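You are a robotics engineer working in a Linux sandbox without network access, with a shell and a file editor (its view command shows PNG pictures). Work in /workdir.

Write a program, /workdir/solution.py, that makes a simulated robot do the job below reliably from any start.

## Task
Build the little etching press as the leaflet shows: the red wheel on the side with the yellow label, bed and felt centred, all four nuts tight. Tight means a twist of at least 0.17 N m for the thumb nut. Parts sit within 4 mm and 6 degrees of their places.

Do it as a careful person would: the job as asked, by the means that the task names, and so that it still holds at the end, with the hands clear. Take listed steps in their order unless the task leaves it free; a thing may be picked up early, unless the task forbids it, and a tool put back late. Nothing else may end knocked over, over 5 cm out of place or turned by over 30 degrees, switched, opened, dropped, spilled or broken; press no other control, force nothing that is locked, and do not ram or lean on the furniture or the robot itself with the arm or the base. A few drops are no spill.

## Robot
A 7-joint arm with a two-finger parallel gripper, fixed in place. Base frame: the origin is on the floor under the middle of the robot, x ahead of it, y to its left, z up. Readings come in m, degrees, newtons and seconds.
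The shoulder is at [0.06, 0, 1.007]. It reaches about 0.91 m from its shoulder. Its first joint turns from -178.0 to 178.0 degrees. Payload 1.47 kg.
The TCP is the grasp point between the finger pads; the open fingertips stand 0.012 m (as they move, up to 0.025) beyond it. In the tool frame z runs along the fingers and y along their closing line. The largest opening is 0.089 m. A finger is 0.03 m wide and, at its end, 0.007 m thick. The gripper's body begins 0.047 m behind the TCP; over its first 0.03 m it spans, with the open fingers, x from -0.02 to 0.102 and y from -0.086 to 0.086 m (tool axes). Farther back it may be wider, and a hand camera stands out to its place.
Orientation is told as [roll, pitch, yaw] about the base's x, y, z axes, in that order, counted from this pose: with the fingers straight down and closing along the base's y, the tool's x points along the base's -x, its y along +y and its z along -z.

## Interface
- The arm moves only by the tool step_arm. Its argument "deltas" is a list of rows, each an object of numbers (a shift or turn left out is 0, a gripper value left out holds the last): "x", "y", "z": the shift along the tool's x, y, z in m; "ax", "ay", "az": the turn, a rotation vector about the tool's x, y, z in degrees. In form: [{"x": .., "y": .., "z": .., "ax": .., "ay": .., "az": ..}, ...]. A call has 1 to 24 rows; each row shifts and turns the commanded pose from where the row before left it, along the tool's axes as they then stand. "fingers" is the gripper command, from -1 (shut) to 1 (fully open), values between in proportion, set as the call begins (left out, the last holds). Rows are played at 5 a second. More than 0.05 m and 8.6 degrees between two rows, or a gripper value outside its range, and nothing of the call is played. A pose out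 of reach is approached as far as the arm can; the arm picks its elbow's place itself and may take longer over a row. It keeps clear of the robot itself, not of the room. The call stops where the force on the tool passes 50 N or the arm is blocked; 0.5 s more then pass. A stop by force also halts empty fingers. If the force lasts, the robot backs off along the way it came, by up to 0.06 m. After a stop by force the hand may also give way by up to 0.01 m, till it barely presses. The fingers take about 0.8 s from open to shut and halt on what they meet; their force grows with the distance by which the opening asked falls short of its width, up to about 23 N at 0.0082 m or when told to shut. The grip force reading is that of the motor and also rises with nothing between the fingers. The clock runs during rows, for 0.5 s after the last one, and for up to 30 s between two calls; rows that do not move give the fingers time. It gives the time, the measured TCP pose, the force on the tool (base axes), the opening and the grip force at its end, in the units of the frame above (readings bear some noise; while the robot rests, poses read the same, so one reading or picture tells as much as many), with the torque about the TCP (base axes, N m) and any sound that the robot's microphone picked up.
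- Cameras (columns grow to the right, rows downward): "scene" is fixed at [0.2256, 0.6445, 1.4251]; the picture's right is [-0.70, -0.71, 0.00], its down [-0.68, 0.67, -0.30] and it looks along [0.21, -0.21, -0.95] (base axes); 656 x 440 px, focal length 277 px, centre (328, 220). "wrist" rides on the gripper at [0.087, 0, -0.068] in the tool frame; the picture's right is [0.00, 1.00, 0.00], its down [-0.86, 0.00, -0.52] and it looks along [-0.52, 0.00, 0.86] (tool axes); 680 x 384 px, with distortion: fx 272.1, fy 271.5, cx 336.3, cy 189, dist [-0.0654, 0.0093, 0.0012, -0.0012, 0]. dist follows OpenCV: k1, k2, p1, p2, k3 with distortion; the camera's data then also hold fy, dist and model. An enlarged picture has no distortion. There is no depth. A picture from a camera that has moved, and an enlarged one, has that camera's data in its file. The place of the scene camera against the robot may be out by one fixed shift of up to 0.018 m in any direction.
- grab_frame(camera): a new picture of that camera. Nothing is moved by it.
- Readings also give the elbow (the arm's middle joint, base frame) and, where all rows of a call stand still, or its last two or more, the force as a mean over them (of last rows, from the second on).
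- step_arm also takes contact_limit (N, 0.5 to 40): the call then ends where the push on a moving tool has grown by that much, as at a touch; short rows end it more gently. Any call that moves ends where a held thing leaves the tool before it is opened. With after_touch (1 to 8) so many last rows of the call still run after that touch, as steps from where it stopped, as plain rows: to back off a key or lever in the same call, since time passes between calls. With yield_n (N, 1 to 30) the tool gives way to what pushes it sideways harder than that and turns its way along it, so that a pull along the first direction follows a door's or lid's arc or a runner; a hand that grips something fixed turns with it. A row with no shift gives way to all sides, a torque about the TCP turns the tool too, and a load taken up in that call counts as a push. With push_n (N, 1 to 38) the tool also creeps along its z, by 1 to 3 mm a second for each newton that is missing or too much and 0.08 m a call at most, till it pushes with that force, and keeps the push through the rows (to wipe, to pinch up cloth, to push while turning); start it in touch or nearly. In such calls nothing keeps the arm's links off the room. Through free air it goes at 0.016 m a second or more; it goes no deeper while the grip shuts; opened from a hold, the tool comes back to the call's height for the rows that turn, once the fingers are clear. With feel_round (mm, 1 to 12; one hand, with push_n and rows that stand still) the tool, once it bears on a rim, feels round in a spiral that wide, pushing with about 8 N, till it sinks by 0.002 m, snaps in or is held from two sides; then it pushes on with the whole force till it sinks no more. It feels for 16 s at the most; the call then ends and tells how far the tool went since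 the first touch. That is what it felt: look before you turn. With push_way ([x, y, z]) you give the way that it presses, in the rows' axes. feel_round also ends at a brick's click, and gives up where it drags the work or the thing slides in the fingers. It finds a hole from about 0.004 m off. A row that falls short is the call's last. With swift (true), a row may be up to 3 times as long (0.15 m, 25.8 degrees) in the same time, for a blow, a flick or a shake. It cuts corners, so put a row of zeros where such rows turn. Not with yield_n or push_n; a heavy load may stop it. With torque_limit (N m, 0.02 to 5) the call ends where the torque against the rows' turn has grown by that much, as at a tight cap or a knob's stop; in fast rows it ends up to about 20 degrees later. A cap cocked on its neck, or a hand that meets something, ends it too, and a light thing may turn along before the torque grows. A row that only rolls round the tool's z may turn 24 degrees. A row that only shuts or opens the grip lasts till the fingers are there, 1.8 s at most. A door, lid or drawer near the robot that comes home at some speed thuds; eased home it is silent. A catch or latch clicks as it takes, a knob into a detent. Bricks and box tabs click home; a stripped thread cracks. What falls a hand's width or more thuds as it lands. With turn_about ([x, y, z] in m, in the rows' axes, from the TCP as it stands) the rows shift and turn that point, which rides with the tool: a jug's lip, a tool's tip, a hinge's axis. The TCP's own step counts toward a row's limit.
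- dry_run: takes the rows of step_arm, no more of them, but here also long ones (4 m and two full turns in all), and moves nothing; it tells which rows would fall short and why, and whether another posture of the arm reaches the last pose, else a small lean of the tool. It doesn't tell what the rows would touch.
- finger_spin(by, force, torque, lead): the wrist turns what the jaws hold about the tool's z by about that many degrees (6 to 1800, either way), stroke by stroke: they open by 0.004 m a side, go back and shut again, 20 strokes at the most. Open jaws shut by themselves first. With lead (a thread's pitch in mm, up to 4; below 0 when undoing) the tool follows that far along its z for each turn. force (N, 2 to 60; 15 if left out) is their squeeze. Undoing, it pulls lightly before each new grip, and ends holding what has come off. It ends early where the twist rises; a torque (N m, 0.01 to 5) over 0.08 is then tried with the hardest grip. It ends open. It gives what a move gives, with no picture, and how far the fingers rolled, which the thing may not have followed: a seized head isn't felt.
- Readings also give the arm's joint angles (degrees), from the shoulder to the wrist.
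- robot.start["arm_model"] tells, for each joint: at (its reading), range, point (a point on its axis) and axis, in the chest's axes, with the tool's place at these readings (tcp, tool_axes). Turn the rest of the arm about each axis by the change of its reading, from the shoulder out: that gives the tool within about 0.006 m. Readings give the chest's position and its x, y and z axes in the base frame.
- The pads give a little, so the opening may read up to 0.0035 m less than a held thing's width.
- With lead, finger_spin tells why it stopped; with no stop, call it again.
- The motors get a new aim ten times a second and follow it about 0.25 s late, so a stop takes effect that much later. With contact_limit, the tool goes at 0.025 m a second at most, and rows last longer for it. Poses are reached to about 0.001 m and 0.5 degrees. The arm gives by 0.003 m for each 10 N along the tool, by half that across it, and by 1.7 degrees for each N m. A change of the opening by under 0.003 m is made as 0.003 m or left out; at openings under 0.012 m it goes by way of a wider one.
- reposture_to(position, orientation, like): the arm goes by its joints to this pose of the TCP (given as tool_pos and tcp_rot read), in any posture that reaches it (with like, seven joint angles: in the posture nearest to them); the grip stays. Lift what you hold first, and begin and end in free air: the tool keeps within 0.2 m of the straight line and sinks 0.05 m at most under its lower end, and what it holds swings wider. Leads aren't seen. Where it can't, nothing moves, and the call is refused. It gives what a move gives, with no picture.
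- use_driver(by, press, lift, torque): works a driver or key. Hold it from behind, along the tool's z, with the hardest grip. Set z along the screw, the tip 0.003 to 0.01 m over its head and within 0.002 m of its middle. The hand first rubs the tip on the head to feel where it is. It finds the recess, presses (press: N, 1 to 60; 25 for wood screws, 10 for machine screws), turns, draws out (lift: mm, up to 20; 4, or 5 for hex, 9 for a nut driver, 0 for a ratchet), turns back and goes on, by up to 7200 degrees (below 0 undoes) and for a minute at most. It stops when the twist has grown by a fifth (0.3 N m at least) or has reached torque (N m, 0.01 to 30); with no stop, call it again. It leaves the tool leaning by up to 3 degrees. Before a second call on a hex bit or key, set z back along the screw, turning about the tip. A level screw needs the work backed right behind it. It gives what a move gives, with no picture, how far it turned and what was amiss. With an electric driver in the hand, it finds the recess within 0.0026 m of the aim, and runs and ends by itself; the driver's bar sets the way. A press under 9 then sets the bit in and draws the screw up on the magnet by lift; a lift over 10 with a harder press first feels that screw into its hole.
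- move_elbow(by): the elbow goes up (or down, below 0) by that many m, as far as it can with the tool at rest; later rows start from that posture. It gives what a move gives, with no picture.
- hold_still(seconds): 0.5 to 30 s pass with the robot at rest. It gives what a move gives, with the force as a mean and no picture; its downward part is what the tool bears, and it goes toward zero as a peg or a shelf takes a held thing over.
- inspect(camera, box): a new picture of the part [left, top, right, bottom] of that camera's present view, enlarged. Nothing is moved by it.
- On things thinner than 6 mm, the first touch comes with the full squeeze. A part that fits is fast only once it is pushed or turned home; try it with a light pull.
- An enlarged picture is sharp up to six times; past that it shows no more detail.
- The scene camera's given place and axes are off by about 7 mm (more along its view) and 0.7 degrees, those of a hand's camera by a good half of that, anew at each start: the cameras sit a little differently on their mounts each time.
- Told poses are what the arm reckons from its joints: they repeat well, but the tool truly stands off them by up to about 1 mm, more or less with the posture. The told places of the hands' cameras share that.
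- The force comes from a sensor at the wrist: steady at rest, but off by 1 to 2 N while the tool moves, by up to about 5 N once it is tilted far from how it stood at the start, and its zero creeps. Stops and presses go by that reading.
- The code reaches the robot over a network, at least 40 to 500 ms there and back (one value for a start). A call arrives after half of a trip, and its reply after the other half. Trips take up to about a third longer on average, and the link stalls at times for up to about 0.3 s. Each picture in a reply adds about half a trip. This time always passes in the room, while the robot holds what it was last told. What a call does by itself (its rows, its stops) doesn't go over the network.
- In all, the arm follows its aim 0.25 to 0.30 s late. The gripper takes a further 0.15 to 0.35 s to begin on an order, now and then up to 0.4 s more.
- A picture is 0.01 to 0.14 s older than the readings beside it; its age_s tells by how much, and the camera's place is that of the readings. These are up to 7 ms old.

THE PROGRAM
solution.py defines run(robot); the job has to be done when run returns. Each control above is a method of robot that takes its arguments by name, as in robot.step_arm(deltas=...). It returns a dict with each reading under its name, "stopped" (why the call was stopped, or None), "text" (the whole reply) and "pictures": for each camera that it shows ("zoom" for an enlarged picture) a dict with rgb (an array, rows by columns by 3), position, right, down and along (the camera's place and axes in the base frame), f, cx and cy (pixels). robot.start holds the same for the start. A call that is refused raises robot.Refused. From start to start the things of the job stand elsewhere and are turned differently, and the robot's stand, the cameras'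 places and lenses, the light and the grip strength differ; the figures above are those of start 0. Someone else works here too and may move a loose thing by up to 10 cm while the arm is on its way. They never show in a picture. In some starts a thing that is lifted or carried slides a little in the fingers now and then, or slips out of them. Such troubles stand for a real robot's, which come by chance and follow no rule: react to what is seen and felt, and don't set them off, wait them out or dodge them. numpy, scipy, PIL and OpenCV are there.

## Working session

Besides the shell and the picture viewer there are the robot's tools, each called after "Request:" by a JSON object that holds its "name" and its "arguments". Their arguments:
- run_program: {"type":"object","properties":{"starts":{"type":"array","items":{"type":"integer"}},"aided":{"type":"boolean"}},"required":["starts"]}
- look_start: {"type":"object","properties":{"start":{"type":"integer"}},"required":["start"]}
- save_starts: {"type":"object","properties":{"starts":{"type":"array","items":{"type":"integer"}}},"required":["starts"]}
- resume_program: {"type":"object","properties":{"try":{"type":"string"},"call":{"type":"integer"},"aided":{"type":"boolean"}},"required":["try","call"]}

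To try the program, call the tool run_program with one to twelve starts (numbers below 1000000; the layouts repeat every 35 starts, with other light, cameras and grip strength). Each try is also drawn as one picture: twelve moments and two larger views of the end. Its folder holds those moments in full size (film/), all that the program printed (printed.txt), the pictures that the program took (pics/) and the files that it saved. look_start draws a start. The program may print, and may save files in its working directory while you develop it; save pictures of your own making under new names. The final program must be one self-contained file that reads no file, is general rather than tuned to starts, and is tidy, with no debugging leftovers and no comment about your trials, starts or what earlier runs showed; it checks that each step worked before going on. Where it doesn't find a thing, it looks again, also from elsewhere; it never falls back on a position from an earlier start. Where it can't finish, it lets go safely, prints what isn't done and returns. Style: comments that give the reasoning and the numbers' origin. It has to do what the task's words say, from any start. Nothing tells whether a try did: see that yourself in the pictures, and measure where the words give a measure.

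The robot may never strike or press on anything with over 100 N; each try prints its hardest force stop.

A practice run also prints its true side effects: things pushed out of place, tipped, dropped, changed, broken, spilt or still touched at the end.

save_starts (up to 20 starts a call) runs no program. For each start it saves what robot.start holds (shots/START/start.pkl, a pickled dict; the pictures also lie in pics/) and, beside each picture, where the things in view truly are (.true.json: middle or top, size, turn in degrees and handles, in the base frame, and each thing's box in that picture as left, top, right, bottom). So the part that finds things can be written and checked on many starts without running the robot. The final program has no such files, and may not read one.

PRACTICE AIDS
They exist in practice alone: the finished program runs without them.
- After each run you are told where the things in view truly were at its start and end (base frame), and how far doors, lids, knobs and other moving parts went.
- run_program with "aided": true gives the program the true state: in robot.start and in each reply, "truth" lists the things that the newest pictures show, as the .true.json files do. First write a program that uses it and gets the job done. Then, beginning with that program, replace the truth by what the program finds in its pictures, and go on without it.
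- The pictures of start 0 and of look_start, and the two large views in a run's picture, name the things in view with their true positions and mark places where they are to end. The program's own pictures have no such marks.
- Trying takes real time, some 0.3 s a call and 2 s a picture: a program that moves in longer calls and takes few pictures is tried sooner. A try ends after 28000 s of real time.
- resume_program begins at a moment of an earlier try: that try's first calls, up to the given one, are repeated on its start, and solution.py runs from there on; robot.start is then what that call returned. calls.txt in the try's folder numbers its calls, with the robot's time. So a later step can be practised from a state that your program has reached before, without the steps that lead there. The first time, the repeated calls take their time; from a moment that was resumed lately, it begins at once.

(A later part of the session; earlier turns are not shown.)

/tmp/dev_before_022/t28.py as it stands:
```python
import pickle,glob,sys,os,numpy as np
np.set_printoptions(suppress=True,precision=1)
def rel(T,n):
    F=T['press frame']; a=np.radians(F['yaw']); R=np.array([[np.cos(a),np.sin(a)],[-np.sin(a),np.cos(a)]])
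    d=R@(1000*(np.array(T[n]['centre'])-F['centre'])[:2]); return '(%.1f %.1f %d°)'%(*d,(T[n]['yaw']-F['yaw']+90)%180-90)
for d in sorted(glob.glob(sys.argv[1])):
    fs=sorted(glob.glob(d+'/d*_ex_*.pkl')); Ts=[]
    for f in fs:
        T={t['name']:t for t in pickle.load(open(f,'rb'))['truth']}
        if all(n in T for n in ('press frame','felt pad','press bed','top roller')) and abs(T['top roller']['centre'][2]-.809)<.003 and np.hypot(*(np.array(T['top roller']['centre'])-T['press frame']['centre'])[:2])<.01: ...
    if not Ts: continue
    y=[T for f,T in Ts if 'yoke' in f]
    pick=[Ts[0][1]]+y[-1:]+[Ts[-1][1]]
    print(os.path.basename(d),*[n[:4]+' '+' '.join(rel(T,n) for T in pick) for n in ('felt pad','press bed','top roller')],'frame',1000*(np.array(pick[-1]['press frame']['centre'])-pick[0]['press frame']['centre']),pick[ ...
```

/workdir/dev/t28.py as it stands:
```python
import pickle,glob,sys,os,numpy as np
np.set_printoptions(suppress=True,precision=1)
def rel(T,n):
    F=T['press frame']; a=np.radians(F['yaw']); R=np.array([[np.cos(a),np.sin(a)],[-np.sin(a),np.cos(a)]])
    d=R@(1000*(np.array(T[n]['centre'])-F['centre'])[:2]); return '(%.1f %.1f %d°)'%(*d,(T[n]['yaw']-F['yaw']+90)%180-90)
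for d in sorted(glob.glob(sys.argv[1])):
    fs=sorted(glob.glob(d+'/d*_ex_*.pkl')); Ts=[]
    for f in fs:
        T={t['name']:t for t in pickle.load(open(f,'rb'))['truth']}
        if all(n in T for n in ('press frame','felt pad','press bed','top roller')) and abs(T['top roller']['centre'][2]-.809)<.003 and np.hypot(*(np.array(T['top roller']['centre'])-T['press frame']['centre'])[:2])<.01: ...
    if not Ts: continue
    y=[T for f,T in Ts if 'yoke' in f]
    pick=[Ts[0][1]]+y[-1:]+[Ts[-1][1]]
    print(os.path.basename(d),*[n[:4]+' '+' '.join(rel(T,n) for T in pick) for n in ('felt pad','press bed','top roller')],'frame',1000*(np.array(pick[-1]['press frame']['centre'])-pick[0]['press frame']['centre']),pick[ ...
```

```bash
cd /workdir && awk '/== seat 4/{p=1} p' runs/026_start27/log.txt | cut -c1-230 | head -120
```

```text
   406 == seat 4 felt 1 cpu 108
   423   examine felt 0.70 moved [0.8 0.5 1. ] F[-293.5 -114.2   19.2] up[ 0.   -0.01 -1.  ] yaw 5.9 err [-0.3  1.5  1.6] true tilt 0 yaw -44.0 frame [0. 0. 0.] -0.00 pic 15
   423   plan felt 4 c6.0 w52 tip[57.5  0.   6.3] lean 0 0 lift 4
   449   grip 52.0 off [-0.66  0.02 -0.3 ] F [ 0.   0.4 -0.4] j [ 65.8  43.5  14.7  87.7 -12.9  50.8 -50.7]
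   459   in hand [-0.02 -0.03  0.13] [ 0.07  1.26 -0.05] 0.65 err [1.3 0.8 0.7] true tilt 0 yaw -50.0 goal [0.38 0.13 0.  ] pic 16
   469      play 1.5  F [-0.1  0.3 -0.1] M [-0.05 -0.02  0.  ] F[ 0.3 -0.6 58. ] up[-0.  0. -1.] yaw 0.0
   469   lowered, left 0.6
   477 == seat 4 felt 2 cpu 114
   493   examine felt 0.61 moved [ 0.4 -0.3  0.2] F[ 0.3  0.2 52.6] up[0.   0.02 1.  ] yaw 0.7 err [0.5 0.5 1.8] true tilt 0 yaw -50.0 frame [ 0.11 -0.11  0.02] -0.11 pic 17
   493 == seat 5 top roller 1 cpu 115
   509   examine top roller 0.55 moved [0.5 0.5 1.3] F[-202.  -105.1   30. ] up[ 0.05  0.01 -1.  ] yaw -174.1 err [-0.6  1.2  1.8] true tilt 0 yaw -44.0 frame [0. 0. 0.] -0.00 pic 18
   509   plan top roller 48 c2.2 w26 tip[ 0.  -0.  -5.9] lean 0 0 lift 0
   530   grip 26.0 off [-0.52  0.11 -0.59] F [-0.3  0.1  0.3] j [73.7 37.6  1.2 93.8 -1.2 48.6 29.5]
   537   in hand [-0.04  0.01  0.94] [0.   0.34 0.03] 0.81 err [-0.8  0.6  0.4] true tilt 0 yaw -50.0 goal [-0.26 -0.29 -0.  ] pic 19
   548      play 1.5  F [ 0.  -0.1 -0.4] M [-0.05 -0.02  0.  ] F[-0.3  0.4 68. ] up[ 0.   -0.01  1.  ] yaw 0.0
   548   lowered, left -0.5
   552 == seat 5 top roller 2 cpu 118
   566   examine top roller 0.62 moved [0.7 0.1 0.2] F[ 0.5  0.7 68.6] up[0. 0. 1.] yaw -0.3 err [-0.2  0.7  1.4] true tilt 5 yaw -50.0 frame [-0.16 -0.12  0.02] 0.14 pic 20
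   583   slab bed F[ 0.2  0.8 46.5] up[0. 0. 1.] yaw 179.9 err [-0.4  1.4  1.3] true tilt 0 yaw -50.0
   583   slab felt F[ 0.2 -0.  52.5] up[0. 0. 1.] yaw 0.6 err [0.  0.8 1.7] true tilt 0 yaw -50.0
   583 == seat 6 pressure block 1 cpu 124
   601   examine pressure block 0.88 moved [0.4 0.6 0.9] F[274.  -17.8   7.4] up[-0.  0.  1.] yaw -174.9 err [0.5 2.  1. ] true tilt 0 yaw -45.0 frame [0. 0. 0.] -0.00 pic 22
   601   plan pressure block 2 c2.2 w17 tip[-0.   0.   8.3] lean 0 0 lift 0
   625   grip 17.2 off [-0.35 -0.06  0.41] F [ 0.   0.7 -0.3] j [ 44.2  39.2 -20.3  95.8  17.3  47.9  61.3]
   637   in hand [-0.01  0.02  0.26] [ 0.22  0.44 -0.01] 0.65 err [0.4 0.8 0.7] true tilt 1 yaw 130.0 goal [ 0.41 -0.05  0.  ] pic 23
   645      play 1.5  F [-0.4 -0.1  0.9] M [-0.08 -0.03 -0.01] F[ 0.7 36.7 75.5] up[-0.  0.  1.] yaw 0.3
   645   lowered, left -1.0
   649 == seat 6 pressure block 2 cpu 128
   661   examine pressure block 0.80 moved [ 0.4 -0.  -0.7] F[-0.3 37.3 75.8] up[-0.  0.  1.] yaw -179.8 err [-0.2  1.6  1.6] true tilt 1 yaw 130.0 frame [ 0.56  0.02 -0.03] -0.10 pic 24
   661 == seat 7 pressure block 1 cpu 130
   678   examine pressure block 0.87 moved [0.6 0.1 0.6] F[423.1 -58.5  -0.3] up[-0.  0.  1.] yaw -84.8 err [0.3 1.5 1.2] true tilt 0 yaw 45.0 frame [0. 0. 0.] -0.00 pic 25
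   678   plan pressure block 2 c2.1 w17 tip[-0.   0.   8.3] lean 0 0 lift 0
   697   grip 17.2 off [ 0.55 -0.09  0.1 ] F [0.1 0.5 0.1] j [ 18.6  40.6  -7.5  92.3   6.7  47.6 -36.6]
   709   in hand [-0.02 -0.   -0.37] [ 0.06  1.2  -0.01] 0.62 err [-0.   2.   1.3] true tilt 0 yaw 130.0 goal [ 0.06 -0.07 -0.  ] pic 26
   715      play 1.5 stopped in row 9: the force on the tool changed by as much a F [-2.5  1.1 -0.8] M [-0.05  0.05 -0.03] F[ -0.9 -37.4  88.5] up[ 0. -0.  1.] yaw 0.4
   716      play None  F [-2.   2.6 -0.6] M [ 0.    0.05 -0.02] F[ -0.8 -37.4  88.7] up[ 0.   -0.01  1.  ] yaw 0.4
   718      play None  F [-0.8  0.8  0.3] M [-0.02  0.01 -0.01] F[ -0.8 -37.1  87.6] up[ 0. -0.  1.] yaw 0.4
   719      play None  F [-0.4  0.6 -0.5] M [-0.06 -0.01 -0.01] F[ -0.6 -37.3  86.6] up[-0. -0.  1.] yaw 0.4
   722      play 1.5  F [-0.6  0.2  2.4] M [-0.07 -0.02  0.  ] F[ -1.1 -37.2  76.3] up[-0. -0.  1.] yaw 0.4
   722   lowered, left -0.2
   726 == seat 7 pressure block 2 cpu 133
   739   examine pressure block 0.83 moved [ 0.2  0.4 -0.3] F[  0.  -36.7  76.2] up[-0.  0.  1.] yaw -0.1 err [0.  1.4 0.9] true tilt 0 yaw 130.0 frame [-0.21  0.1   0.  ] 0.04 pic 27
   739 == seat 8 yoke bar 1 cpu 134
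   753   examine yoke bar 0.64 moved [0.5 0.2 1. ] F[189.   41.5  24.6] up[ 0. -0. -1.] yaw -174.7 err [-0.1  0.9  1.3] true tilt 0 yaw -45.0 frame [0. 0. 0.] 0.00 pic 28
   753   plan yoke bar 4 c2.3 w72 tip[ 0.  -5.   9.2] lean 0 0 lift 2
   775   grip 72.0 off [ 0.22  0.08 -0.5 ] F [-0.2  0.3  0.6] j [34.5 45.5  1.5 83.  -1.1 51.3 -9.1]
   781   in hand [-0.04  0.   -0.25] [-0.2   3.04  0.03] 0.71 err [-0.   1.6  1.5] true tilt 0 yaw -50.0 goal [ 0.19 -0.29 -0.  ] pic 29
   788      play 1.5  F [-0.2  0.3 -0.4] M [-0.05 -0.04  0.  ] F[ -0.1  36.9 102.6] up[-0.  0. -1.] yaw -179.8
   788   lowered, left -0.2
   795 == seat 8 yoke bar 2 cpu 138
   808   examine yoke bar 0.72 moved [-1.3 -0.4  1.2] F[-0.4 35.8 94.2] up[-0.    0.03  1.  ] yaw -179.8 err [-0.6  1.1  2.9] true tilt 0 yaw -50.0 frame [ 0.   -0.07  0.03] 0.13 pic 30
   808 == seat 9 yoke bar 1 cpu 140
   828   examine yoke bar 0.70 moved [ 0.2 -0.1  1.4] F[294.7  50.6  25. ] up[ 0.01 -0.03 -1.  ] yaw -174.8 err [-0.3  0.8  1.8] true tilt 0 yaw -45.0 frame [0. 0. 0.] -0.00 pic 31
   828   plan yoke bar 4 c2.4 w72 tip[0.  0.6 8.3] lean 6 7 lift 2
   849   grip 72.0 off [ 0.47  0.31 -0.3 ] F [-0.5  0.1  0.2] j [ 29.   47.8  -3.8  80.2   6.2  46.9 -22.4]
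   858   in hand [-2.14  0.01  1.64] [-0.14  4.53  0.01] 0.85 err [-0.7  0.1 -1. ] true tilt 2 yaw -50.0 goal [ 0.28 -0.09  0.  ] pic 32
   864      play 1.5 stopped in row 6: the force on the tool changed by as much a F [-0.3  0.  -0.6] M [-0.03 -0.04 -0.01] F[ -0.3 -38.  113.8] up[ 0. -0. -1.] yaw 180.0
   865      play None  F [-0.9 -0.1 -0.9] M [-0.06 -0.05 -0.02] F[ -0.4 -37.9 114.2] up[ 0. -0. -1.] yaw 180.0
   867      play None  F [-2.1 -1.7 -0.4] M [-0.08 -0.04 -0.09] F[ -0.9 -38.  112.7] up[ 0. -0. -1.] yaw 179.9
   868      play None  F [-1.1  0.  -0.7] M [-0.08 -0.07 -0.05] F[ -0.6 -38.1 112.6] up[ 0. -0. -1.] yaw 180.0
   871      play 1.5  F [-0.5  0.3 -1. ] M [-0.04 -0.09 -0.02] F[ -0.1 -38.2 102.6] up[ 0. -0. -1.] yaw 180.0
   871   lowered, left -0.2
   877 == seat 9 yoke bar 2 cpu 142
   890   examine yoke bar 0.68 moved [-0.7 -0.1  0.7] F[ -0.3 -37.7  93.7] up[0.   0.02 1.  ] yaw 178.9 err [0.  0.9 2.3] true tilt 0 yaw -51.0 frame [0.08 0.04 0.03] -0.15 pic 33
   890 == seat 10 thumb nut 1 cpu 144
   904   examine thumb nut 0.76 moved [1.  0.4 0.9] F[173.4 -92.1   7.4] up[-0.  0.  1.] yaw 165.1 err [0.1 1.5 1.6] true tilt 0 yaw -45.0 frame [0. 0. 0.] -0.00 pic 34
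   904   plan thumb nut 24 c1.8 w25 tip[0. 0. 5.] lean 0 0 lift 0
   924   grip 24.0 off [ 0.14 -0.23 -0.41] F [-0.2  0.4 -0.3] j [ 32.2  23.8   4.3 119.5  -2.8  36.8 -81.1]
   931   in hand [-0.01  0.01  0.12] [0.03 0.48 0.  ] 0.77 err [0.2 0.7 1.2] true tilt 0 yaw -55.0 goal [ 0.08  0.22 -0.  ] pic 35
   936      play 1.5 stopped in row 6: the force on the tool changed by as much a F [-0.7  1.1 -2.9] M [-0.02 -0.17  0.  ] F[ 26.7  36.5 106.9] up[ 0.01 -0.    1.  ] yaw -19.7
   936   lowered, left -0.1
   956    spin 360 0.2  F[ 26.5  36.5 142.7] up[ 0.    0.01 -1.  ] yaw -19.8 [ 61.6  40.4 -16.7  74.7  11.5  66.1 114.2] ['fingers rolled: 360.0']
  1030    spin 1800 0.2  F[ 27.1  36.9 140.8] up[-0.  0. -1.] yaw -66.2 [ 60.5  40.6 -15.4  74.4  11.1  66.3 160.7] ['fingers rolled: 1120.0']
  1039    spin 1800 0.2 the grip shut on nothing F[ 26.7  37.6 143.1] up[ 0.01  0.   -1.  ] yaw 154.5 [ 34.4  42.2  23.9  73.4 -17.4  68.  -45. ] ['fingers rolled: 0.0']
  1044 == seat 10 thumb nut 2 cpu 146
  1061   examine thumb nut 0.82 moved [ 0.   0.1 -0.7] F[ 27.1  36.8 103.3] up[-0.  0.  1.] yaw -2.2 err [-0.   1.7  1.6] true tilt 0 yaw -98.0 frame [-0.14  0.23 -0.  ] 0.07 pic 36
  1061   plan thumb nut 24 c1.7 w25 tip[0.  0.  3.5] lean 0 0 lift 0
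  1086   grip 24.8 off [ 0.08 -0.59  0.18] F [-0.7  0.2 -0.1] j [ 31.2  43.6  28.4  74.4 -20.9  67.1 -72. ]
  1157    spin 1800 0.2 the twist at the wrist rose to the torque asked for F[ 27.   36.2 126.7] up[-0.01 -0.01 -1.  ] yaw 27.6 [48.2 40.9  2.5 74.7 -1.1 64.8 73.3] ['fingers rolled: 909.0']
  1170    spin 30 0.25 the twist at the wrist rose to the torque asked for F[ 27.5  36.6 126.7] up[-0.01 -0.01 -1.  ] yaw 25.9 [48.4 40.9  2.2 74.8 -0.9 64.6 74.8] ['fingers rolled: 1.0']
  1174 == seat 10 thumb nut 3 cpu 148
  1190   examine thumb nut 0.81 moved [-0.  -0.4 -0.2] F[ 27.2  36.8 100.8] up[-0.  0.  1.] yaw -5.8 err [0.  1.5 1.1] true tilt 0 yaw 54.0 frame [ 0.08 -0.04 -0.  ] -0.04 pic 37
  1190 == seat 11 thumb nut 1 cpu 149
  1204   examine thumb nut 0.69 moved [0.9 0.5 1. ] F[227.2 -87.3   7.6] up[-0.  0.  1.] yaw -59.0 err [0.3 1.4 1.8] true tilt 0 yaw -45.0 frame [0. 0. 0.] -0.00 pic 38
  1204   plan thumb nut 24 c1.7 w25 tip[0. 0. 5.] lean 0 0 lift 0
  1220   grip 24.8 off [-0.17 -0.29 -0.27] F [-0.6  0.2 -0.3] j [ 32.6  25.4  -2.2 116.8   1.8  37.8  80.8]
  1232   in hand [0.01 0.   0.81] [0.03 0.22 0.  ] 0.82 err [0.5 0.3 0.5] true tilt 0 yaw 123.0 goal [ 0.35 -0.1   0.  ] pic 39
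  1237      play 1.5 stopped in row 6: the force on the tool changed by as much a F [-1.1 -0.7 -2.5] M [-0.07 -0.06  0.  ] F[-26.7 -37.9 106.4] up[0. 0. 1.] yaw -13.6
  1237   lowered, left -0.6
  1257    spin 360 0.2  F[-27.7 -37.7 140.1] up[-0. -0. -1.] yaw -13.7 [ 56.6  27.3   0.1  94.6   0.1  58.1 120.6] ['fingers rolled: 360.0']
  1329    spin 1800 0.2  F[-26.8 -37.8 137.6] up[-0.01 -0.01 -1.  ] yaw -53.3 [ 60.6  27.7  -5.2  94.3   3.6  58.4 157.7] ['fingers rolled: 1120.0']
  1405    spin 1800 0.2 the twist at the wrist rose to the torque asked for F[-27.2 -37.8 133.6] up[ 0.01  0.01 -1.  ] yaw 17.0 [52.  27.8  6.  95.1 -4.4 57.3 93. ] ['fingers rolled: 889.0']
  1419    spin 30 0.25 the twist at the wrist rose to the torque asked for F[-27.6 -37.9 133.7] up[ 0.02  0.   -1.  ] yaw 13.8 [52.5 27.8  5.5 94.9 -4.1 57.4 96. ] ['fingers rolled: 1.0']
  1423 == seat 11 thumb nut 2 cpu 151
  1435   examine thumb nut 0.79 moved [-0.5 -0.1  0. ] F[-27.  -36.9 101. ] up[-0.  0.  1.] yaw 2.2 err [0.1 1.  1.3] true tilt 0 yaw -110.0 frame [-0.17 -0.6  -0.  ] -0.22 pic 40
  1435 == seat 12 thumb nut 1 cpu 153
  1448   examine thumb nut 0.68 moved [0.8 0.4 1.2] F[281.6 -80.8   7.6] up[-0.  0.  1.] yaw -88.3 err [0.5 1.  1.7] true tilt 0 yaw -45.0 frame [0. 0. 0.] -0.00 pic 41
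  1448   plan thumb nut 24 c1.7 w25 tip[0. 0. 5.] lean 0 0 lift 0
  1471   grip 24.8 off [-0.77 -0.6   0.21] F [-1.   0.2  0.2] j [ 25.5  27.8  -0.5 112.9   0.6  39.2  77.3]
  1483   in hand [0.01 0.   1.22] [ 0.03 -0.26  0.  ] 0.79 err [ 1.  -0.2  0. ] true tilt 0 yaw 120.0 goal [ 0.23  0.39 -0.  ] pic 42
  1488      play 1.5 stopped in row 5: the force on the tool changed by as much a F [-0.5  1.2 -3.2] M [-0.06 -0.2   0.01] F[ 27.2 -37.1 106. ] up[-0.  0.  1.] yaw -18.0
  1488   lowered, left -1.0
  1508    spin 360 0.2  F[ 27.6 -37.4 136.7] up[-0.01 -0.   -1.  ] yaw -17.7 [ 49.7  24.9   1.8  98.9  -0.3  56.2 119.8] ['fingers rolled: 360.0']
  1580    spin 1800 0.2  F[ 27.  -36.6 134.6] up[-0.01 -0.   -1.  ] yaw -58.4 [ 55.6  25.4  -5.1  98.6   3.6  56.3 157.9] ['fingers rolled: 1120.0']
  1654    spin 1800 0.2 the twist at the wrist rose to the torque asked for F[ 26.9 -37.4 131.1] up[ 0.01 -0.   -1.  ] yaw 125.7 [ 31.3  27.6  24.   98.4 -13.5  57.2 -14.9] ['fingers rolled: 812.0']
  1668    spin 30 0.25 the twist at the wrist rose to the torque asked for F[ 26.9 -37.2 131.1] up[ 0.01 -0.   -1.  ] yaw 121.9 [ 31.8  27.5  23.4  98.4 -13.   57.2 -11.4] ['fingers rolled: 1.0']
  1675 == seat 12 thumb nut 2 cpu 155
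  1686   examine thumb nut 0.78 moved [0.  0.2 0.3] F[ 26.7 -37.4 101.3] up[-0.  0.  1.] yaw -0.1 err [-0.6  1.4  1.5] true tilt 0 yaw -2.0 frame [0.12 0.48 0.02] 0.13 pic 43
  1686 == seat 13 thumb nut 1 cpu 156
  1703   examine thumb nut 0.67 moved [0.6 0.  1. ] F[364.7   3.6   0.9] up[0.18 0.02 0.98] yaw -151.4 err [0.5 1.3 1. ] true tilt 10 yaw 10.0 frame [0. 0. 0.] -0.00 pic 44
  1703   plan thumb nut 24 c3.0 w25 tip[0.  0.  6.5] lean 10 0 lift 0
  1729   grip 24.8 off [-0.72  0.29 -0.39] F [-1.2  0.4  0.1] j [  1.   54.5  23.8  71.1 -11.4  62.8 -99.9]
  1740   in hand [0.01 0.01 0.37] [ 0.11 -0.44  0.  ] 0.81 err [0.  0.1 1.1] true tilt 1 yaw 3.0 goal [-0.15 -0.02  0.  ] pic 45
  1745      play 1.5 stopped in row 7: the force on the tool changed by as much a F [-1.4  0.1 -0.4] M [-0.03 -0.19  0.  ] F[-26.5  36.  106.2] up[-0.    0.01  1.  ] yaw -14.9
  1745   lowered, left -0.8
  1766    spin 360 0.2  F[-26.8  36.3 137.5] up[-0. -0. -1.] yaw -15.3 [ 58.7  43.2  -6.4  69.3   5.1  67.9 117.8] ['fingers rolled: 360.0']
  1837    spin 1800 0.2  F[-26.9  36.5 134.8] up[-0.02  0.   -1.  ] yaw -57.9 [ 62.6  43.4 -12.8  70.3  10.5  67.1 157.5] ['fingers rolled: 1120.0']
  1900    spin 1800 0.2 the twist at the wrist rose to the torque asked for F[-26.9  36.3 132.4] up[-0. -0. -1.] yaw 50.6 [50.6 43.5  6.3 69.6 -4.5 67.3 56.7] ['fingers rolled: 683.0']
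  1913    spin 30 0.25 the twist at the wrist rose to the torque asked for F[-26.6  36.5 132.3] up[-0. -0. -1.] yaw 47.5 [50.9 43.5  5.8 69.7 -4.  67.2 59.6] ['fingers rolled: 1.0']
  1920 == seat 13 thumb nut 2 cpu 158
```

```bash
cd /workdir && ls runs | tr '\n' ' '; python dev/t28.py 'runs/02[0-6]_*' | cut -c1-210
```

```text
002_start0 003_start16 004_start11 005_start11 006_start11 007_start10 007_start9 008_start0 008_start1 008_start10 008_start13 008_start2 008_start3 008_start4 008_start5 008_start6 008_start7 008_start8 008_start9 009_start0 010_start0 012_start0 012_start10 012_start11 012_start12 012_start15 013_start0 014_start1 014_start13 014_start14 014_start17 014_start3 014_start6 014_start9 015_start11 015_start12 016_start16 016_start18 016_start2 016_start4 016_start5 016_start7 016_start8 016_start9 017_start1 017_start10 017_start11 017_start12 017_start15 017_start19 017_start3 017_start8 018_start19 019_start15 019_start35 019_start41 019_start44 019_start48 019_start49 019_start52 019_start54 020_start35 020_start37 020_start40 020_start41 020_start42 020_start43 020_start44 020_start51 021_start36 021_start38 021_start39 021_start45 021_start46 021_start47 021_start50 021_start53 022_start71 022_start72 022_start73 022_start75 022_start76 022_start81 022_start84 022_start87 023_start70 023_start74 023_start77 023_start78 023_start79 023_start80 023_start82 023_start83 024_start105 024_start108 024_start114 024_start115 024_start85 024_start86 024_start88 024_start89 025_start20 025_start21 025_start22 025_start23 025_start24 025_start25 025_start26 025_start27 026_start131 026_start132 026_start26 026_start27 020_start35 | felt (1.4 0.0 0°) (1.4 0.0 0°) (1.4 0.0 0°) | pres (0.0 0.0 0°) (0.0 0.0 0°) (0.0 0.0 0°) | top  (0.0 -1.4 0°) (0.0 -1.4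 0°) (0.0 -1.4 0°) | frame | [0. 0. 0.] | 0.0
020_start37 | felt (0.9 -0.4 0°) (0.9 -0.4 0°) (0.9 -0.4 0°) | pres (2.2 0.1 0°) (2.2 0.1 0°) (1.8 -0.8 0°) | top  (-1.3 -0.5 0°) (-1.3 -0.5 0°) (-1.3 -0.5 0°) | frame | [0. 0. 0.] | 0.0
020_start40 | felt (0.0 0.0 1°) (0.0 0.0 1°) (-0.6 -0.8 1°) | pres (0.8 -0.6 0°) (0.8 -0.6 0°) (0.8 -0.6 0°) | top  (0.2 -2.8 0°) (0.0 0.0 0°) (0.0 0.0 0°) | frame | [0. 0. 0.] | 0.0
020_start41 | felt (0.0 0.0 1°) (-0.7 0.7 1°) (-0.7 0.7 1°) | pres (0.7 -0.7 1°) (0.7 -0.7 1°) (1.4 -0.0 1°) | top  (0.7 0.7 0°) (0.7 0.7 0°) (0.7 0.7 0°) | frame | [0. 0. 0.] | 0.0
020_start42 | felt (0.7 0.7 0°) (0.0 0.0 0°) (0.0 0.0 0°) | pres (0.7 -0.7 0°) (0.7 -0.7 0°) (0.7 -0.7 0°) | top  (1.5 1.4 0°) (1.5 1.4 0°) (1.5 1.4 0°) | frame | [0. 0. 0.] | 0.0
020_start43 | felt (-1.4 -0.3 0°) (-1.4 -0.3 0°) (-1.4 -0.3 0°) | pres (-0.8 0.5 0°) (-0.8 0.5 0°) (-0.8 0.5 0°) | top  (-0.8 0.5 0°) (-0.8 0.5 0°) (-0.8 0.5 0°) | frame | [0. 0. 0.] | 0.0
020_start44 | felt (1.5 1.3 0°) (1.5 1.3 0°) (1.5 1.3 0°) | pres (0.8 0.7 0°) (0.8 0.7 0°) (0.8 0.7 0°) | top  (0.0 0.0 0°) (0.0 0.0 0°) (0.8 0.7 0°) | frame | [0. 0. 0.] | 0.0
020_start51 | felt (-0.1 -1.4 0°) (-0.7 -0.7 0°) (-1.5 -1.3 0°) | pres (0.0 0.0 0°) (0.0 0.0 0°) (0.0 0.0 0°) | top  (0.0 0.0 0°) (0.0 0.0 0°) (-0.7 -0.7 0°) | frame | [0. 0. 0.] | 0.0
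021_start36 | felt (-0.0 1.4 -1°) (-0.7 0.7 -1°) (-0.7 0.7 -1°) | pres (0.0 0.0 -1°) (0.0 0.0 -1°) (0.0 0.0 -1°) | top  (0.7 0.7 0°) (0.7 0.7 0°) (0.7 0.7 0°) | frame | [0. 0. 0.] | 0.0
021_start38 | felt (0.0 0.0 -1°) (0.0 0.0 -1°) (0.0 0.0 0°) | pres (-1.4 -0.1 -1°) (-1.4 -0.1 -1°) (-0.8 0.6 0°) | top  (-0.1 1.4 0°) (-0.1 1.4 0°) (-0.1 1.4 1°) | frame | [0. 0. 0.] | -1.0
021_start39 | felt (-0.6 -0.8 -1°) (0.1 -1.4 -1°) (0.1 -1.4 -1°) | pres (-0.8 0.6 1°) (-0.8 0.6 1°) (-0.8 0.6 1°) | top  (-0.8 0.6 0°) (-0.8 0.6 0°) (-0.8 0.6 0°) | frame | [0. 0. 0.] | 0.0
021_start45 | felt (-0.9 -1.1 0°) (-1.9 -1.1 0°) (-1.9 -1.1 0°) | pres (0.0 0.0 1°) (0.0 0.0 1°) (0.0 0.0 1°) | top  (1.0 0.1 0°) (1.0 0.1 1°) (1.0 0.1 0°) | frame | [0. 0. 0.] | 0.0
021_start50 | felt (-1.4 -0.4 0°) (-1.4 -0.4 0°) | pres (0.9 -0.5 -1°) (0.9 -0.5 -1°) | top  (0.7 -2.7 0°) (0.7 -2.7 0°) | frame | [0. 0. 0.] | 0.0
023_start70 | felt (-1.5 1.4 0°) (-1.5 1.4 0°) (-1.5 1.4 0°) | pres (0.7 0.7 0°) (0.7 0.7 0°) (0.7 0.7 0°) | top  (0.7 -0.7 0°) (0.7 -0.7 0°) (0.7 -0.7 0°) | frame | [0. 0. 0.] | 0.0
023_start74 | felt (0.6 0.8 0°) (0.6 0.8 0°) (0.6 0.8 0°) | pres (-2.2 0.5 0°) (-2.2 0.5 0°) (-2.2 0.5 0°) | top  (0.0 0.0 0°) (0.0 0.0 0°) (0.0 0.0 0°) | frame | [0. 0. 0.] | 0.0
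023_start77 | felt (0.7 0.7 0°) (0.7 0.7 0°) (0.7 0.7 0°) | pres (2.8 -0.1 0°) (2.8 -0.1 0°) (2.8 -0.1 0°) | top  (0.0 0.0 0°) (0.0 0.0 0°) (0.0 0.0 0°) | frame | [0. 0. 0.] | 0.0
023_start78 | felt (-1.4 -0.3 0°) (-1.4 -0.3 0°) (-1.4 -0.3 0°) | pres (-0.8 0.5 0°) (-0.8 0.5 0°) (-0.8 0.5 0°) | top  (-0.8 0.5 0°) (-0.8 0.5 0°) (-0.8 0.5 0°) | frame | [0. 0. 0.] | 0.0
023_start79 | felt (-2.1 0.9 0°) (-2.7 1.6 0°) (-2.7 1.6 0°) | pres (0.0 0.0 0°) (0.0 0.0 0°) (0.0 0.0 0°) | top  (0.8 0.7 0°) (0.8 0.7 0°) (0.8 0.7 0°) | frame | [0. 0. 0.] | 0.0
023_start82 | felt (0.9 1.1 -1°) (0.9 1.1 -1°) | pres (0.1 -1.0 0°) (0.1 -1.0 0°) | top  (0.0 0.0 0°) (0.0 0.0 0°) | frame | [0. 0. 0.] | 0.0
023_start83 | felt (0.0 0.0 -1°) (0.0 0.0 -1°) (0.0 0.0 -1°) | pres (1.4 -0.0 0°) (1.4 -0.0 0°) (1.4 -0.0 0°) | top  (0.7 0.7 0°) (0.7 0.7 0°) (0.7 0.7 0°) | frame | [0. 0. 0.] | 0.0
026_start131 | felt (-0.7 -0.7 0°) (-0.7 -0.7 0°) (-0.7 -0.7 0°) | pres (-0.7 0.7 0°) (-0.7 0.7 0°) (0.0 0.0 0°) | top  (0.0 0.0 0°) (0.0 0.0 0°) (0.0 0.0 0°) | frame | [0. 0. 0.] | 0.0
026_start132 | felt (0.0 0.0 -1°) (0.0 0.0 -1°) (-0.6 -0.8 -1°) | pres (0.6 0.8 0°) (0.6 0.8 0°) (1.4 0.1 0°) | top  (0.6 0.8 0°) (0.6 0.8 0°) (0.6 0.8 0°) | frame | [0. 0. 0.] | 0.0
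026_start26 | felt (-0.7 0.7 0°) (-0.7 0.7 0°) (-0.7 0.7 0°) | pres (-0.7 0.7 0°) (-0.7 0.7 0°) (-0.7 0.7 0°) | top  (0.0 0.0 0°) (0.0 0.0 0°) (0.0 0.0 0°) | frame | [0. 0. 0.] | 0.0
026_start27 | felt (-0.8 0.6 0°) (-0.8 0.6 0°) (-0.5 -2.2 4°) | pres (-0.1 1.4 0°) (-0.1 1.4 0°) (0.6 0.8 0°) | top  (-0.1 1.4 0°) (-0.1 1.4 0°) (0.0 0.0 1°) | frame | [0. 1. 0.] | -1.0
```

```bash
cd /workdir && cat dev/e_arm.py; sed -n 375,392p runs/025_start27/calls.txt | cut -c1-250
```

```text
# ---------------------------------------------------------------------------
# The arm
# ---------------------------------------------------------------------------
DOWN = np.diag([-1.0, 1.0, -1.0])  # the tool's axes at tcp_rot = 0
WIDE = 89  # the jaws' largest opening


class Mishap(Exception):
    """Something near spot is not as it was thought to be: look again before going on."""

    def __init__(self, what, spot=None):
        super().__init__(what)
        self.spot = spot


class Arm:
    """The robot's controls in poses and mm, and a model of what the arm reaches."""

    def __init__(self, robot):
        self.robot = robot
        start, model = robot.start, robot.start["arm_model"]
        chest = pose(np.array(start["chest axes"]).T, 1000 * np.array(start["chest position"]))
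        self.rest = np.radians(model["at"])
        self.pivots = apply(chest, 1000 * np.array(model["point"]))
        self.axes = unit(model["axis"]) @ chest[:3, :3].T
        self.rest_tool = chest @ pose(np.array(model["tool_axes"]).T, 1000 * np.array(model["tcp"]))
        self.shoulder = self.pivots[1]
        self.aim = np.eye(4)
        self.read(start)
        wrist = start["pictures"]["wrist"]
        self.lens = wrist["f"], np.array([wrist["cx"], wrist["cy"]]), np.array(wrist["rgb"].shape[1::-1])
        self.mount, self.wood = np.eye(4), WOOD
        self.camera, self.pictures = inv(self.tool) @ View(wrist, self.mount, self.wood).told, 1

    def call(self, control, **arguments):
        try:
            return getattr(self.robot, control)(**arguments)
        except self.robot.Refused as refusal:
            self.aim = self.tool
            raise Mishap(f"{control} was refused ({refusal})", self.tool[:3, 3]) from None

    def read(self, reply):
        """Take in a reply. aim is the commanded pose, from which the next rows count."""
        R = Rotation.from_euler("xyz", reply["tcp_rot"], degrees=True).as_matrix()
        self.tool = pose(R @ DOWN, 1000 * np.array(reply["tool_pos"]))
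        self.opening = 1000 * reply["grip_width"]
        self.force, self.moment = np.array(reply["force"]), np.array(reply["moment"])
        self.joints = np.array(reply["joint angles"])
        self.stopped = reply.get("stopped") or ""
        # Readings are noisier than the sum of the rows, but a stop voids that sum.
        distance, degrees = gap(self.aim, self.tool)
        self.aim = blend(self.aim, self.tool, 1 if self.stopped or distance > 3 or degrees > 1.5 else 0.2)

    def forward(self, joints):
        """The tool's poses, and their Jacobians, for rows of joint angles (rad)."""
        T, axes, pivots = np.tile(np.eye(4), (len(joints), 1, 1)), [], []
        for axis, pivot, change in zip(self.axes, self.pivots, (joints - self.rest).T):
            axes.append(T[:, :3, :3] @ axis)
            pivots.append(T[:, :3, :3] @ pivot + T[:, :3, 3])
            R = Rotation.from_rotvec(change[:, None] * axis).as_matrix()
            T = T @ pose(R, pivot - R @ pivot)
        T = T @ self.rest_tool
        return T, np.concatenate([np.cross(axes, T[:, :3, 3] - pivots), axes], 2).transpose(1, 2, 0)

    def solve(self, tools):
        """Joint angles (degrees) for a row of poses, with the elbow up; nan where out of reach."""
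        x, z, out = tools[:, :3, 0], tools[:, :3, 2], tools[:, :3, 3] - self.shoulder
        level = x + x[:, 2:] / (1 - z[:, 2:]) * (z - Z)  # the tool's x, once its z is turned straight down
        joints = np.tile(np.radians([0.0, 10, 0, 100, 0, 75, 0]), (len(tools), 1))
        joints[:, 0] = np.arctan2(out[:, 1], out[:, 0])
        joints[:, 6] = joints[:, 0] - np.arctan2(level[:, 1], level[:, 0])
        # A radian counts like 300 mm, about the length of the hand.
        # The third joint, which swings the elbow out, is made dear to use.
        weight, cost = np.repeat([1 / 300, 1], 3), 1e-3 * np.diag([1, 1, 30, 1, 1, 1, 1])
        todo = np.arange(len(tools))
        for _ in range(14):
            if not len(todo):
                break
            now, J = self.forward(joints[todo])
            twist = np.cross(now[:, :3, :3], tools[todo, :3, :3], axis=1).sum(2) / 2
            miss = weight * np.c_[tools[todo, :3, 3] - now[:, :3, 3], twist]
            Jt = J.transpose(0, 2, 1) * weight
            step = np.linalg.solve(Jt @ Jt.transpose(0, 2, 1) + cost, Jt @ miss[..., None])[..., 0]
            joints[todo] += step / np.maximum(1, np.abs(step).max(1, keepdims=True) / 0.6)
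            todo = todo[np.abs(miss).max(1) > 1e-3]
        joints[todo] = np.nan
        return wrap(np.degrees(joints))

    def strain(self, tools):
        """For a row of poses: 0 where easy, 1 at the edge of what is used, inf beyond."""
        q = self.solve(tools).T
        # The arm is straight at an elbow angle of 24 degrees; near that, and near
        # the end of a joint's range, it swings its elbow about or falls short.
        share = np.max([(abs(q[0]) - 150) / 20, (75 - q[3]) / 35, (q[3] - 140) / 22, (abs(q[4]) - 40) / 40,
                        (20 - q[5]) / 50, (q[5] - 125) / 30, (abs(q[6]) - 120) / 42], 0)
        return np.where(share <= 1, np.maximum(share, 0), np.inf)

    def play(self, poses, stride=40, settle=1, **options):
        """Move through the poses in straight lines, stride mm a row. False if the move was stopped.

        Rows stay a little under the robot's limits of 50 mm and 8.6 degrees.
        """
        aims = [self.aim]
        for goal in poses:
            begin, (distance, degrees) = aims[-1], gap(aims[-1], goal)
            count = int(max(distance / stride, degrees / 8)) + 1
            aims += [blend(begin, goal, (k + 1) / count) for k in range(count)]
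        aims = aims[1:] + aims[-1:] * settle
        for first in range(0, len(aims), 24):
            rows = []
            for aim in aims[first:first + 24]:
                # An arm that has fallen behind catches up row by row. And since the robot
                # rounds each row to 0.1 mm, what is lost is carried over to the next.
                distance, degrees = gap(self.aim, aim)
                step = inv(self.aim) @ blend(self.aim, aim, 1 / max(1, distance / 49, degrees / 8.4))
                mm, degrees = step[:3, 3].round(1), rotvec(step).round(1)
                self.aim = self.aim @ nudged(np.eye(4), np.r_[mm, np.radians(degrees)])
                rows.append(dict(zip(("x", "y", "z", "ax", "ay", "az"), map(float, (*mm / 1000, *degrees)))))
            self.read(self.call("step_arm", deltas=rows, **options))
            if self.stopped:
                return False
        return True

    def swing(self, goal):
        """Poses on the straight line from here to the goal, turned as the joints would turn the hand."""
        end = self.solve(goal[None])[0]
        end = np.where(np.isnan(end), self.joints, end)
        count = int(max(np.abs(end - self.joints).max() / 8, gap(self.aim, goal)[0] / 35)) + 2
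        path = self.forward(np.radians(np.linspace(self.joints, end, count)))[0]
        path[:, :3, 3] = np.linspace(self.aim[:3, 3], goal[:3, 3], count)
        path[0], path[-1] = self.aim, goal
        return path

    def fingers(self, opening):
        """Drive the fingers to an opening in mm, and wait till they are there."""
        self.play([], settle=3, fingers=float(np.clip(opening / 44.4 - 1, -1, 1)))

    def pause(self):
        """Let the arm come to rest, so that the force reads true."""
        self.read(self.call("hold_still", seconds=0.5))

    def raise_elbow(self):
        """Bring the elbow back up if it has swung out to the side, where it might sweep the leaflet over."""
        if abs(np.prod(np.sin(np.radians(self.joints[1:3])))) > 0.6:
            self.read(self.call("move_elbow", by=0.3))

    def spin(self, **options):
        self.read(self.call("finger_spin", **options))
        self.aim = self.tool

    def picture(self, pixel, zoom):
        """An enlarged wrist picture round that pixel of the whole view."""
        size = self.lens[2]
        half = size / zoom / 2
        middle = np.clip(pixel, half, size - half)
        corners = [int(round(v)) for v in (*(middle - half), *(middle + half))]
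        reply = self.call("inspect", camera="wrist", box=corners)
        view = View(reply["pictures"]["zoom"], self.mount, self.wood)
        # The camera's told place is steadier than the tool's reading. So the offset
        # between the two is averaged, and the tool's pose is taken from the camera's.
        self.pictures += 1
        self.camera = blend(self.camera, inv(self.tool) @ view.told, 1 / self.pictures)
        view.tool, view.opening = view.told @ inv(self.camera), self.opening
        view.blockers = [(hand(round(self.opening), False), view.tool)]
        return view

    def picture_of(self, points, room=1.25):
        """The most enlarged picture (6 times at most) that holds all the points."""
        f, centre, size = self.lens
        local = apply(inv(self.tool @ self.camera @ self.mount), points)
        flat = local[:, :2] / np.maximum(local[:, 2:], 1e-3)
        barrel = 1 - 0.06 * np.minimum((flat ** 2).sum(1, keepdims=True), 2)  # the lens's k1
        pixels = np.clip(centre + f * flat * barrel, 0, size)
        low, high = pixels.min(0), pixels.max(0)
        return self.picture((low + high) / 2, np.clip(np.min(size / (room * (high - low) + 1)), 1, 6))

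    def panorama(self):
        """One sharp picture of all that lies beyond the open fingertips, from six enlarged ones."""
        f, centre, size = 780.0, np.array([1000.0, 550.0]), (2000, 760)
        canvas, gains = np.zeros((size[1], size[0], 3), np.float32), np.zeros(size[::-1], np.float32)
        for spot in itertools.product((0.5, 0.17, 0.83), (0.505, 0.17)):
            tile = self.picture(self.lens[2] * spot, 2.9)
            warp = np.c_[f / tile.f * np.eye(2), centre - f / tile.f * tile.centre]
            rgb = cv2.warpAffine(tile.rgb, warp, size, borderMode=cv2.BORDER_REPLICATE)
            covered = cv2.warpAffine(np.ones_like(tile.rgb[..., 0]), warp, size) > 0
            # Each tile has its own exposure; the overlap tells by how much it differs.
            old, new = covered & (gains > 0), covered & (gains == 0)
            gain = (canvas[old].sum() + 1) / (rgb[old].sum() + 1)
            canvas[new], gains[new] = gain * rgb[new], gain
        # Away from the seams each tile gets its exposure back, so that bright places stay in range.
        canvas /= cv2.blur(np.where(gains > 0, gains, 1), (301, 301))[..., None]
        return tile.redrawn(np.uint8(np.minimum(canvas, 255)), f, centre)

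    def viewpoint(self, target, distance, side, slant, lean=20):
        """The tool pose from which the camera sees target at that distance.

        side is the direction, seen from the target, in which the camera lies and
        slant the angle of the line of sight from the vertical. lean is the angle
        between that line and the fingers, 31 for the middle of the picture; less
        keeps the target farther from the fingertips.
        """
        R = (turn(Z, side) @ turn(Y, 180 + slant - lean) @ turn(Z, 180))[:3, :3]
        eye = target + distance * (turn(Z, side) @ turn(Y, slant))[:3, 2]
        return pose(R, eye - R @ self.camera[:3, 3])
375 897.7 s step_arm
376 898.9 s step_arm
377 899.1 s inspect
378 900.7 s step_arm
379 902.0 s hold_still
380 903.9 s step_arm
381 923.6 s finger_spin
382 929.1 s step_arm
383 930.3 s step_arm
384 996.0 s finger_spin
385 1001.6 s step_arm
386 1003.9 s step_arm
387 1060.0 s finger_spin
388 1073.5 s finger_spin
389 1075.2 s step_arm
390 1077.4 s step_arm
391 1081.3 s step_arm
392 1081.6 s inspect
```

```bash
cd /workdir && cat dev/b_view.py | sed -n 1,140p; ls runs/025_start27 runs/025_start27/pics | head -30; cat runs/025_start27/pics/$(ls runs/025_start27/pics | grep json | tail -1)
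```

```text
# ---------------------------------------------------------------------------
# Pictures, and fitting a shape's edges to them
# ---------------------------------------------------------------------------
# Taken relative to the brightness, an edge is as strong in shadow as in full
# light. 7 % is several times the grain and less than a faint true edge.
FAINT = 0.07

# Ranges of log brightness, log(red / green) and log(green / blue), each counted
# from the bench's wood, which cancels the light and the camera's colour cast.
PAINTS = {
    "green": [(-9, 0.2), (-9, -0.26), (-0.35, 0.25)],
    "grey": [(-9, 9), (-0.32, 0.04), (-0.52, -0.16)],  # glossy steel and black may have any brightness
    "paper": [(-0.5, 9), (-0.3, -0.04), (-0.42, -0.12)],
    "cream": [(0.05, 9), (-0.26, -0.05), (-0.25, -0.07)],
    "wood": [(-1.3, 0.5), (-0.1, 0.25), (-0.12, 0.4)],
    "brass": [(-9, 9), (-0.3, 0.45), (0.2, 9)],
    "yellow": [(-1, 9), (-0.15, 0.12), (0.22, 9)],
    "blue": [(-9, 9), (-9, -0.05), (-9, -0.5)],
    "red": [(-9, 9), (0.35, 9), (-0.4, 0.25)],
}
PALE = "grey", "paper", "cream"
WOOD = 4.8, 0.28, 0.42  # the same three for light wood, till it has been seen


def tones(rgb):
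    logs = np.log(rgb.astype(np.float32) + 4)
    return logs @ np.float32([[1 / 3, 1, 0], [1 / 3, -1, 1], [1 / 3, 0, -1]])


def wood_tone(rgb, guess):
    """The typical tone of a picture's wood, or the guess where it shows too little of it."""
    values = tones(rgb[::4, ::4]).reshape(-1, 3)
    like = (np.abs(values - guess) < (0.7, 0.16, 0.17)).all(1)
    if like.mean() < 0.1:
        return np.array(guess)
    # A brown floor is much like wood, but darker and greyer: about 0.4 less warm on this scale.
    warmth = values[like] @ (0.3, 1, 1)
    return np.median(values[like][warmth > np.percentile(warmth, 85) - 0.25], 0)


def drawn_once(method):
    """Keep what a View has worked out from its picture."""
    def kept(self, *args):
        if (method, args) not in self._drawn:
            self._drawn[method, args] = method(self, *args)
        return self._drawn[method, args]
    return kept


class View:
    """A picture without distortion, and where its camera stood.

    mount is the wrist camera's true place against its told one. All views
    share one such matrix, so a new calibration applies to old pictures.
    """

    def __init__(self, picture, mount, wood):
        self.rgb = np.asarray(picture["rgb"], np.uint8)
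        # The exposure changes from picture to picture, the colour cast does not.
        self.wood = np.float32([wood_tone(self.rgb, wood)[0], *wood[1:]])
        axes = np.array([picture["right"], picture["down"], picture["along"]]).T
        self.told = pose(Rotation.from_matrix(axes).as_matrix(), 1000 * np.array(picture["position"]))
        self.mount = mount
        self.tool = self.opening = None
        self.f, self.centre = picture["f"], np.array([picture["cx"], picture["cy"]]) - 0.5
        self.size = np.array(self.rgb.shape[1::-1])
        self.blockers = []
        self._drawn = {}

    def redrawn(self, rgb, f, centre):
        """Another picture from the same camera."""
        view = copy.copy(self)
        view.rgb, view.f, view.centre = rgb, f, centre
        view.size, view._drawn = np.array(rgb.shape[1::-1]), {}
        return view

    @property
    def camera(self):
        return self.told @ self.mount

    @property
    def eye(self):
        return self.camera[:3, 3]

    def project(self, points):
        local = apply(inv(self.camera), points)
        return self.centre + self.f * local[..., :2] / np.maximum(local[..., 2:], 1e-3)

    def shows(self, points, others=()):
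        """Which points lie in the picture and not behind the hand or one of the other things."""
        pixels = self.project(points)
        shown = ((pixels >= 3) & (pixels < self.size - 3)).all(-1)
        shown[shown] = in_sight(points[shown], self.eye, [*self.blockers, *others])
        return shown

    def scale(self, point):
        """Pixels per mm at that point."""
        return self.f / max(apply(inv(self.camera), point)[2], 1.0)

    def crop(self, point, radius, scale):
        """What lies within radius mm of the point, at scale pixels per mm or less; None if unseen."""
        ratio, middle = min(1.0, scale / self.scale(point)), self.project(point)
        half = 1.3 * radius * self.scale(point) + 4
        low, high = (np.clip(middle + side * half, 0, self.size).astype(int) for side in (-1, 1))
        if (high - low).min() * ratio < 12 or apply(inv(self.camera), point)[2] < 20:
            return None
        rgb = cv2.resize(self.rgb[low[1]:high[1], low[0]:high[0]], None, fx=ratio, fy=ratio,
                         interpolation=cv2.INTER_AREA)
        return self.redrawn(rgb, self.f * ratio, (self.centre - low + 0.5) * ratio - 0.5)

    def relief(self):
        """The picture with its faint steps from wood to wood stretched, and all else blanked."""
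        tone = tones(self.blurred(0.8))
        wood = cv2.erode(np.float32(self.paints(("wood",))[0] > 0), np.ones((5, 5)))[..., None]
        local = cv2.GaussianBlur(tone * wood, (0, 0), 8) / (cv2.GaussianBlur(wood, (0, 0), 8)[..., None] + 1e-6)
        rgb = np.clip(128 + (tone - local) * wood * (250, 400, 400), 0, 255).astype(np.uint8)
        return self.redrawn(rgb, self.f, self.centre)

    def cover(self, solids, margin=0.0):
        """The pixels taken up by these (corners, pose) pairs, grown by margin mm."""
        mask = np.zeros(self.rgb.shape[:2], np.uint8)
        for corners, T in solids:
            points = apply(T, corners)
            outline = cv2.convexHull(np.clip(self.project(points), -2e4, 2e4).round().astype(np.int32))
            cv2.fillConvexPoly(mask, outline, 1)
            cv2.polylines(mask, [outline], True, 1, 1 + min(int(2 * margin * self.scale(points.mean(0))), 50))
        return mask > 0

    @drawn_once
    def clear(self):
        """The pixels that the hand leaves free."""
        return ~self.cover([(corners, T) for solids, T in self.blockers for corners in solids.each])

    @drawn_once
    def blurred(self, sigma):
        return cv2.GaussianBlur(self.rgb.astype(np.float32), (0, 0), sigma)

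    @drawn_once
runs/025_start27:
calls.txt
film
film.png
pics
printed.txt
solution.py

runs/025_start27/pics:
000_scene.json
000_scene.png
000_wrist.json
000_wrist.png
004_zoom.json
004_zoom.png
005_zoom.json
005_zoom.png
008_zoom.json
008_zoom.png
009_zoom.json
009_zoom.png
012_zoom.json
012_zoom.png
013_zoom.json
013_zoom.png
014_zoom.json
014_zoom.png
018_zoom.json
018_zoom.png
019_zoom.json
{"position": [0.249, 0.4728, 0.9967], "right": [-0.1228, 0.9925, 0.0], "down": [0.5968, 0.0738, 0.799], "along": [0.7929, 0.0981, -0.6014], "f": 456.4, "cx": 326.8, "cy": 320.3, "age_s": 0.033}
```

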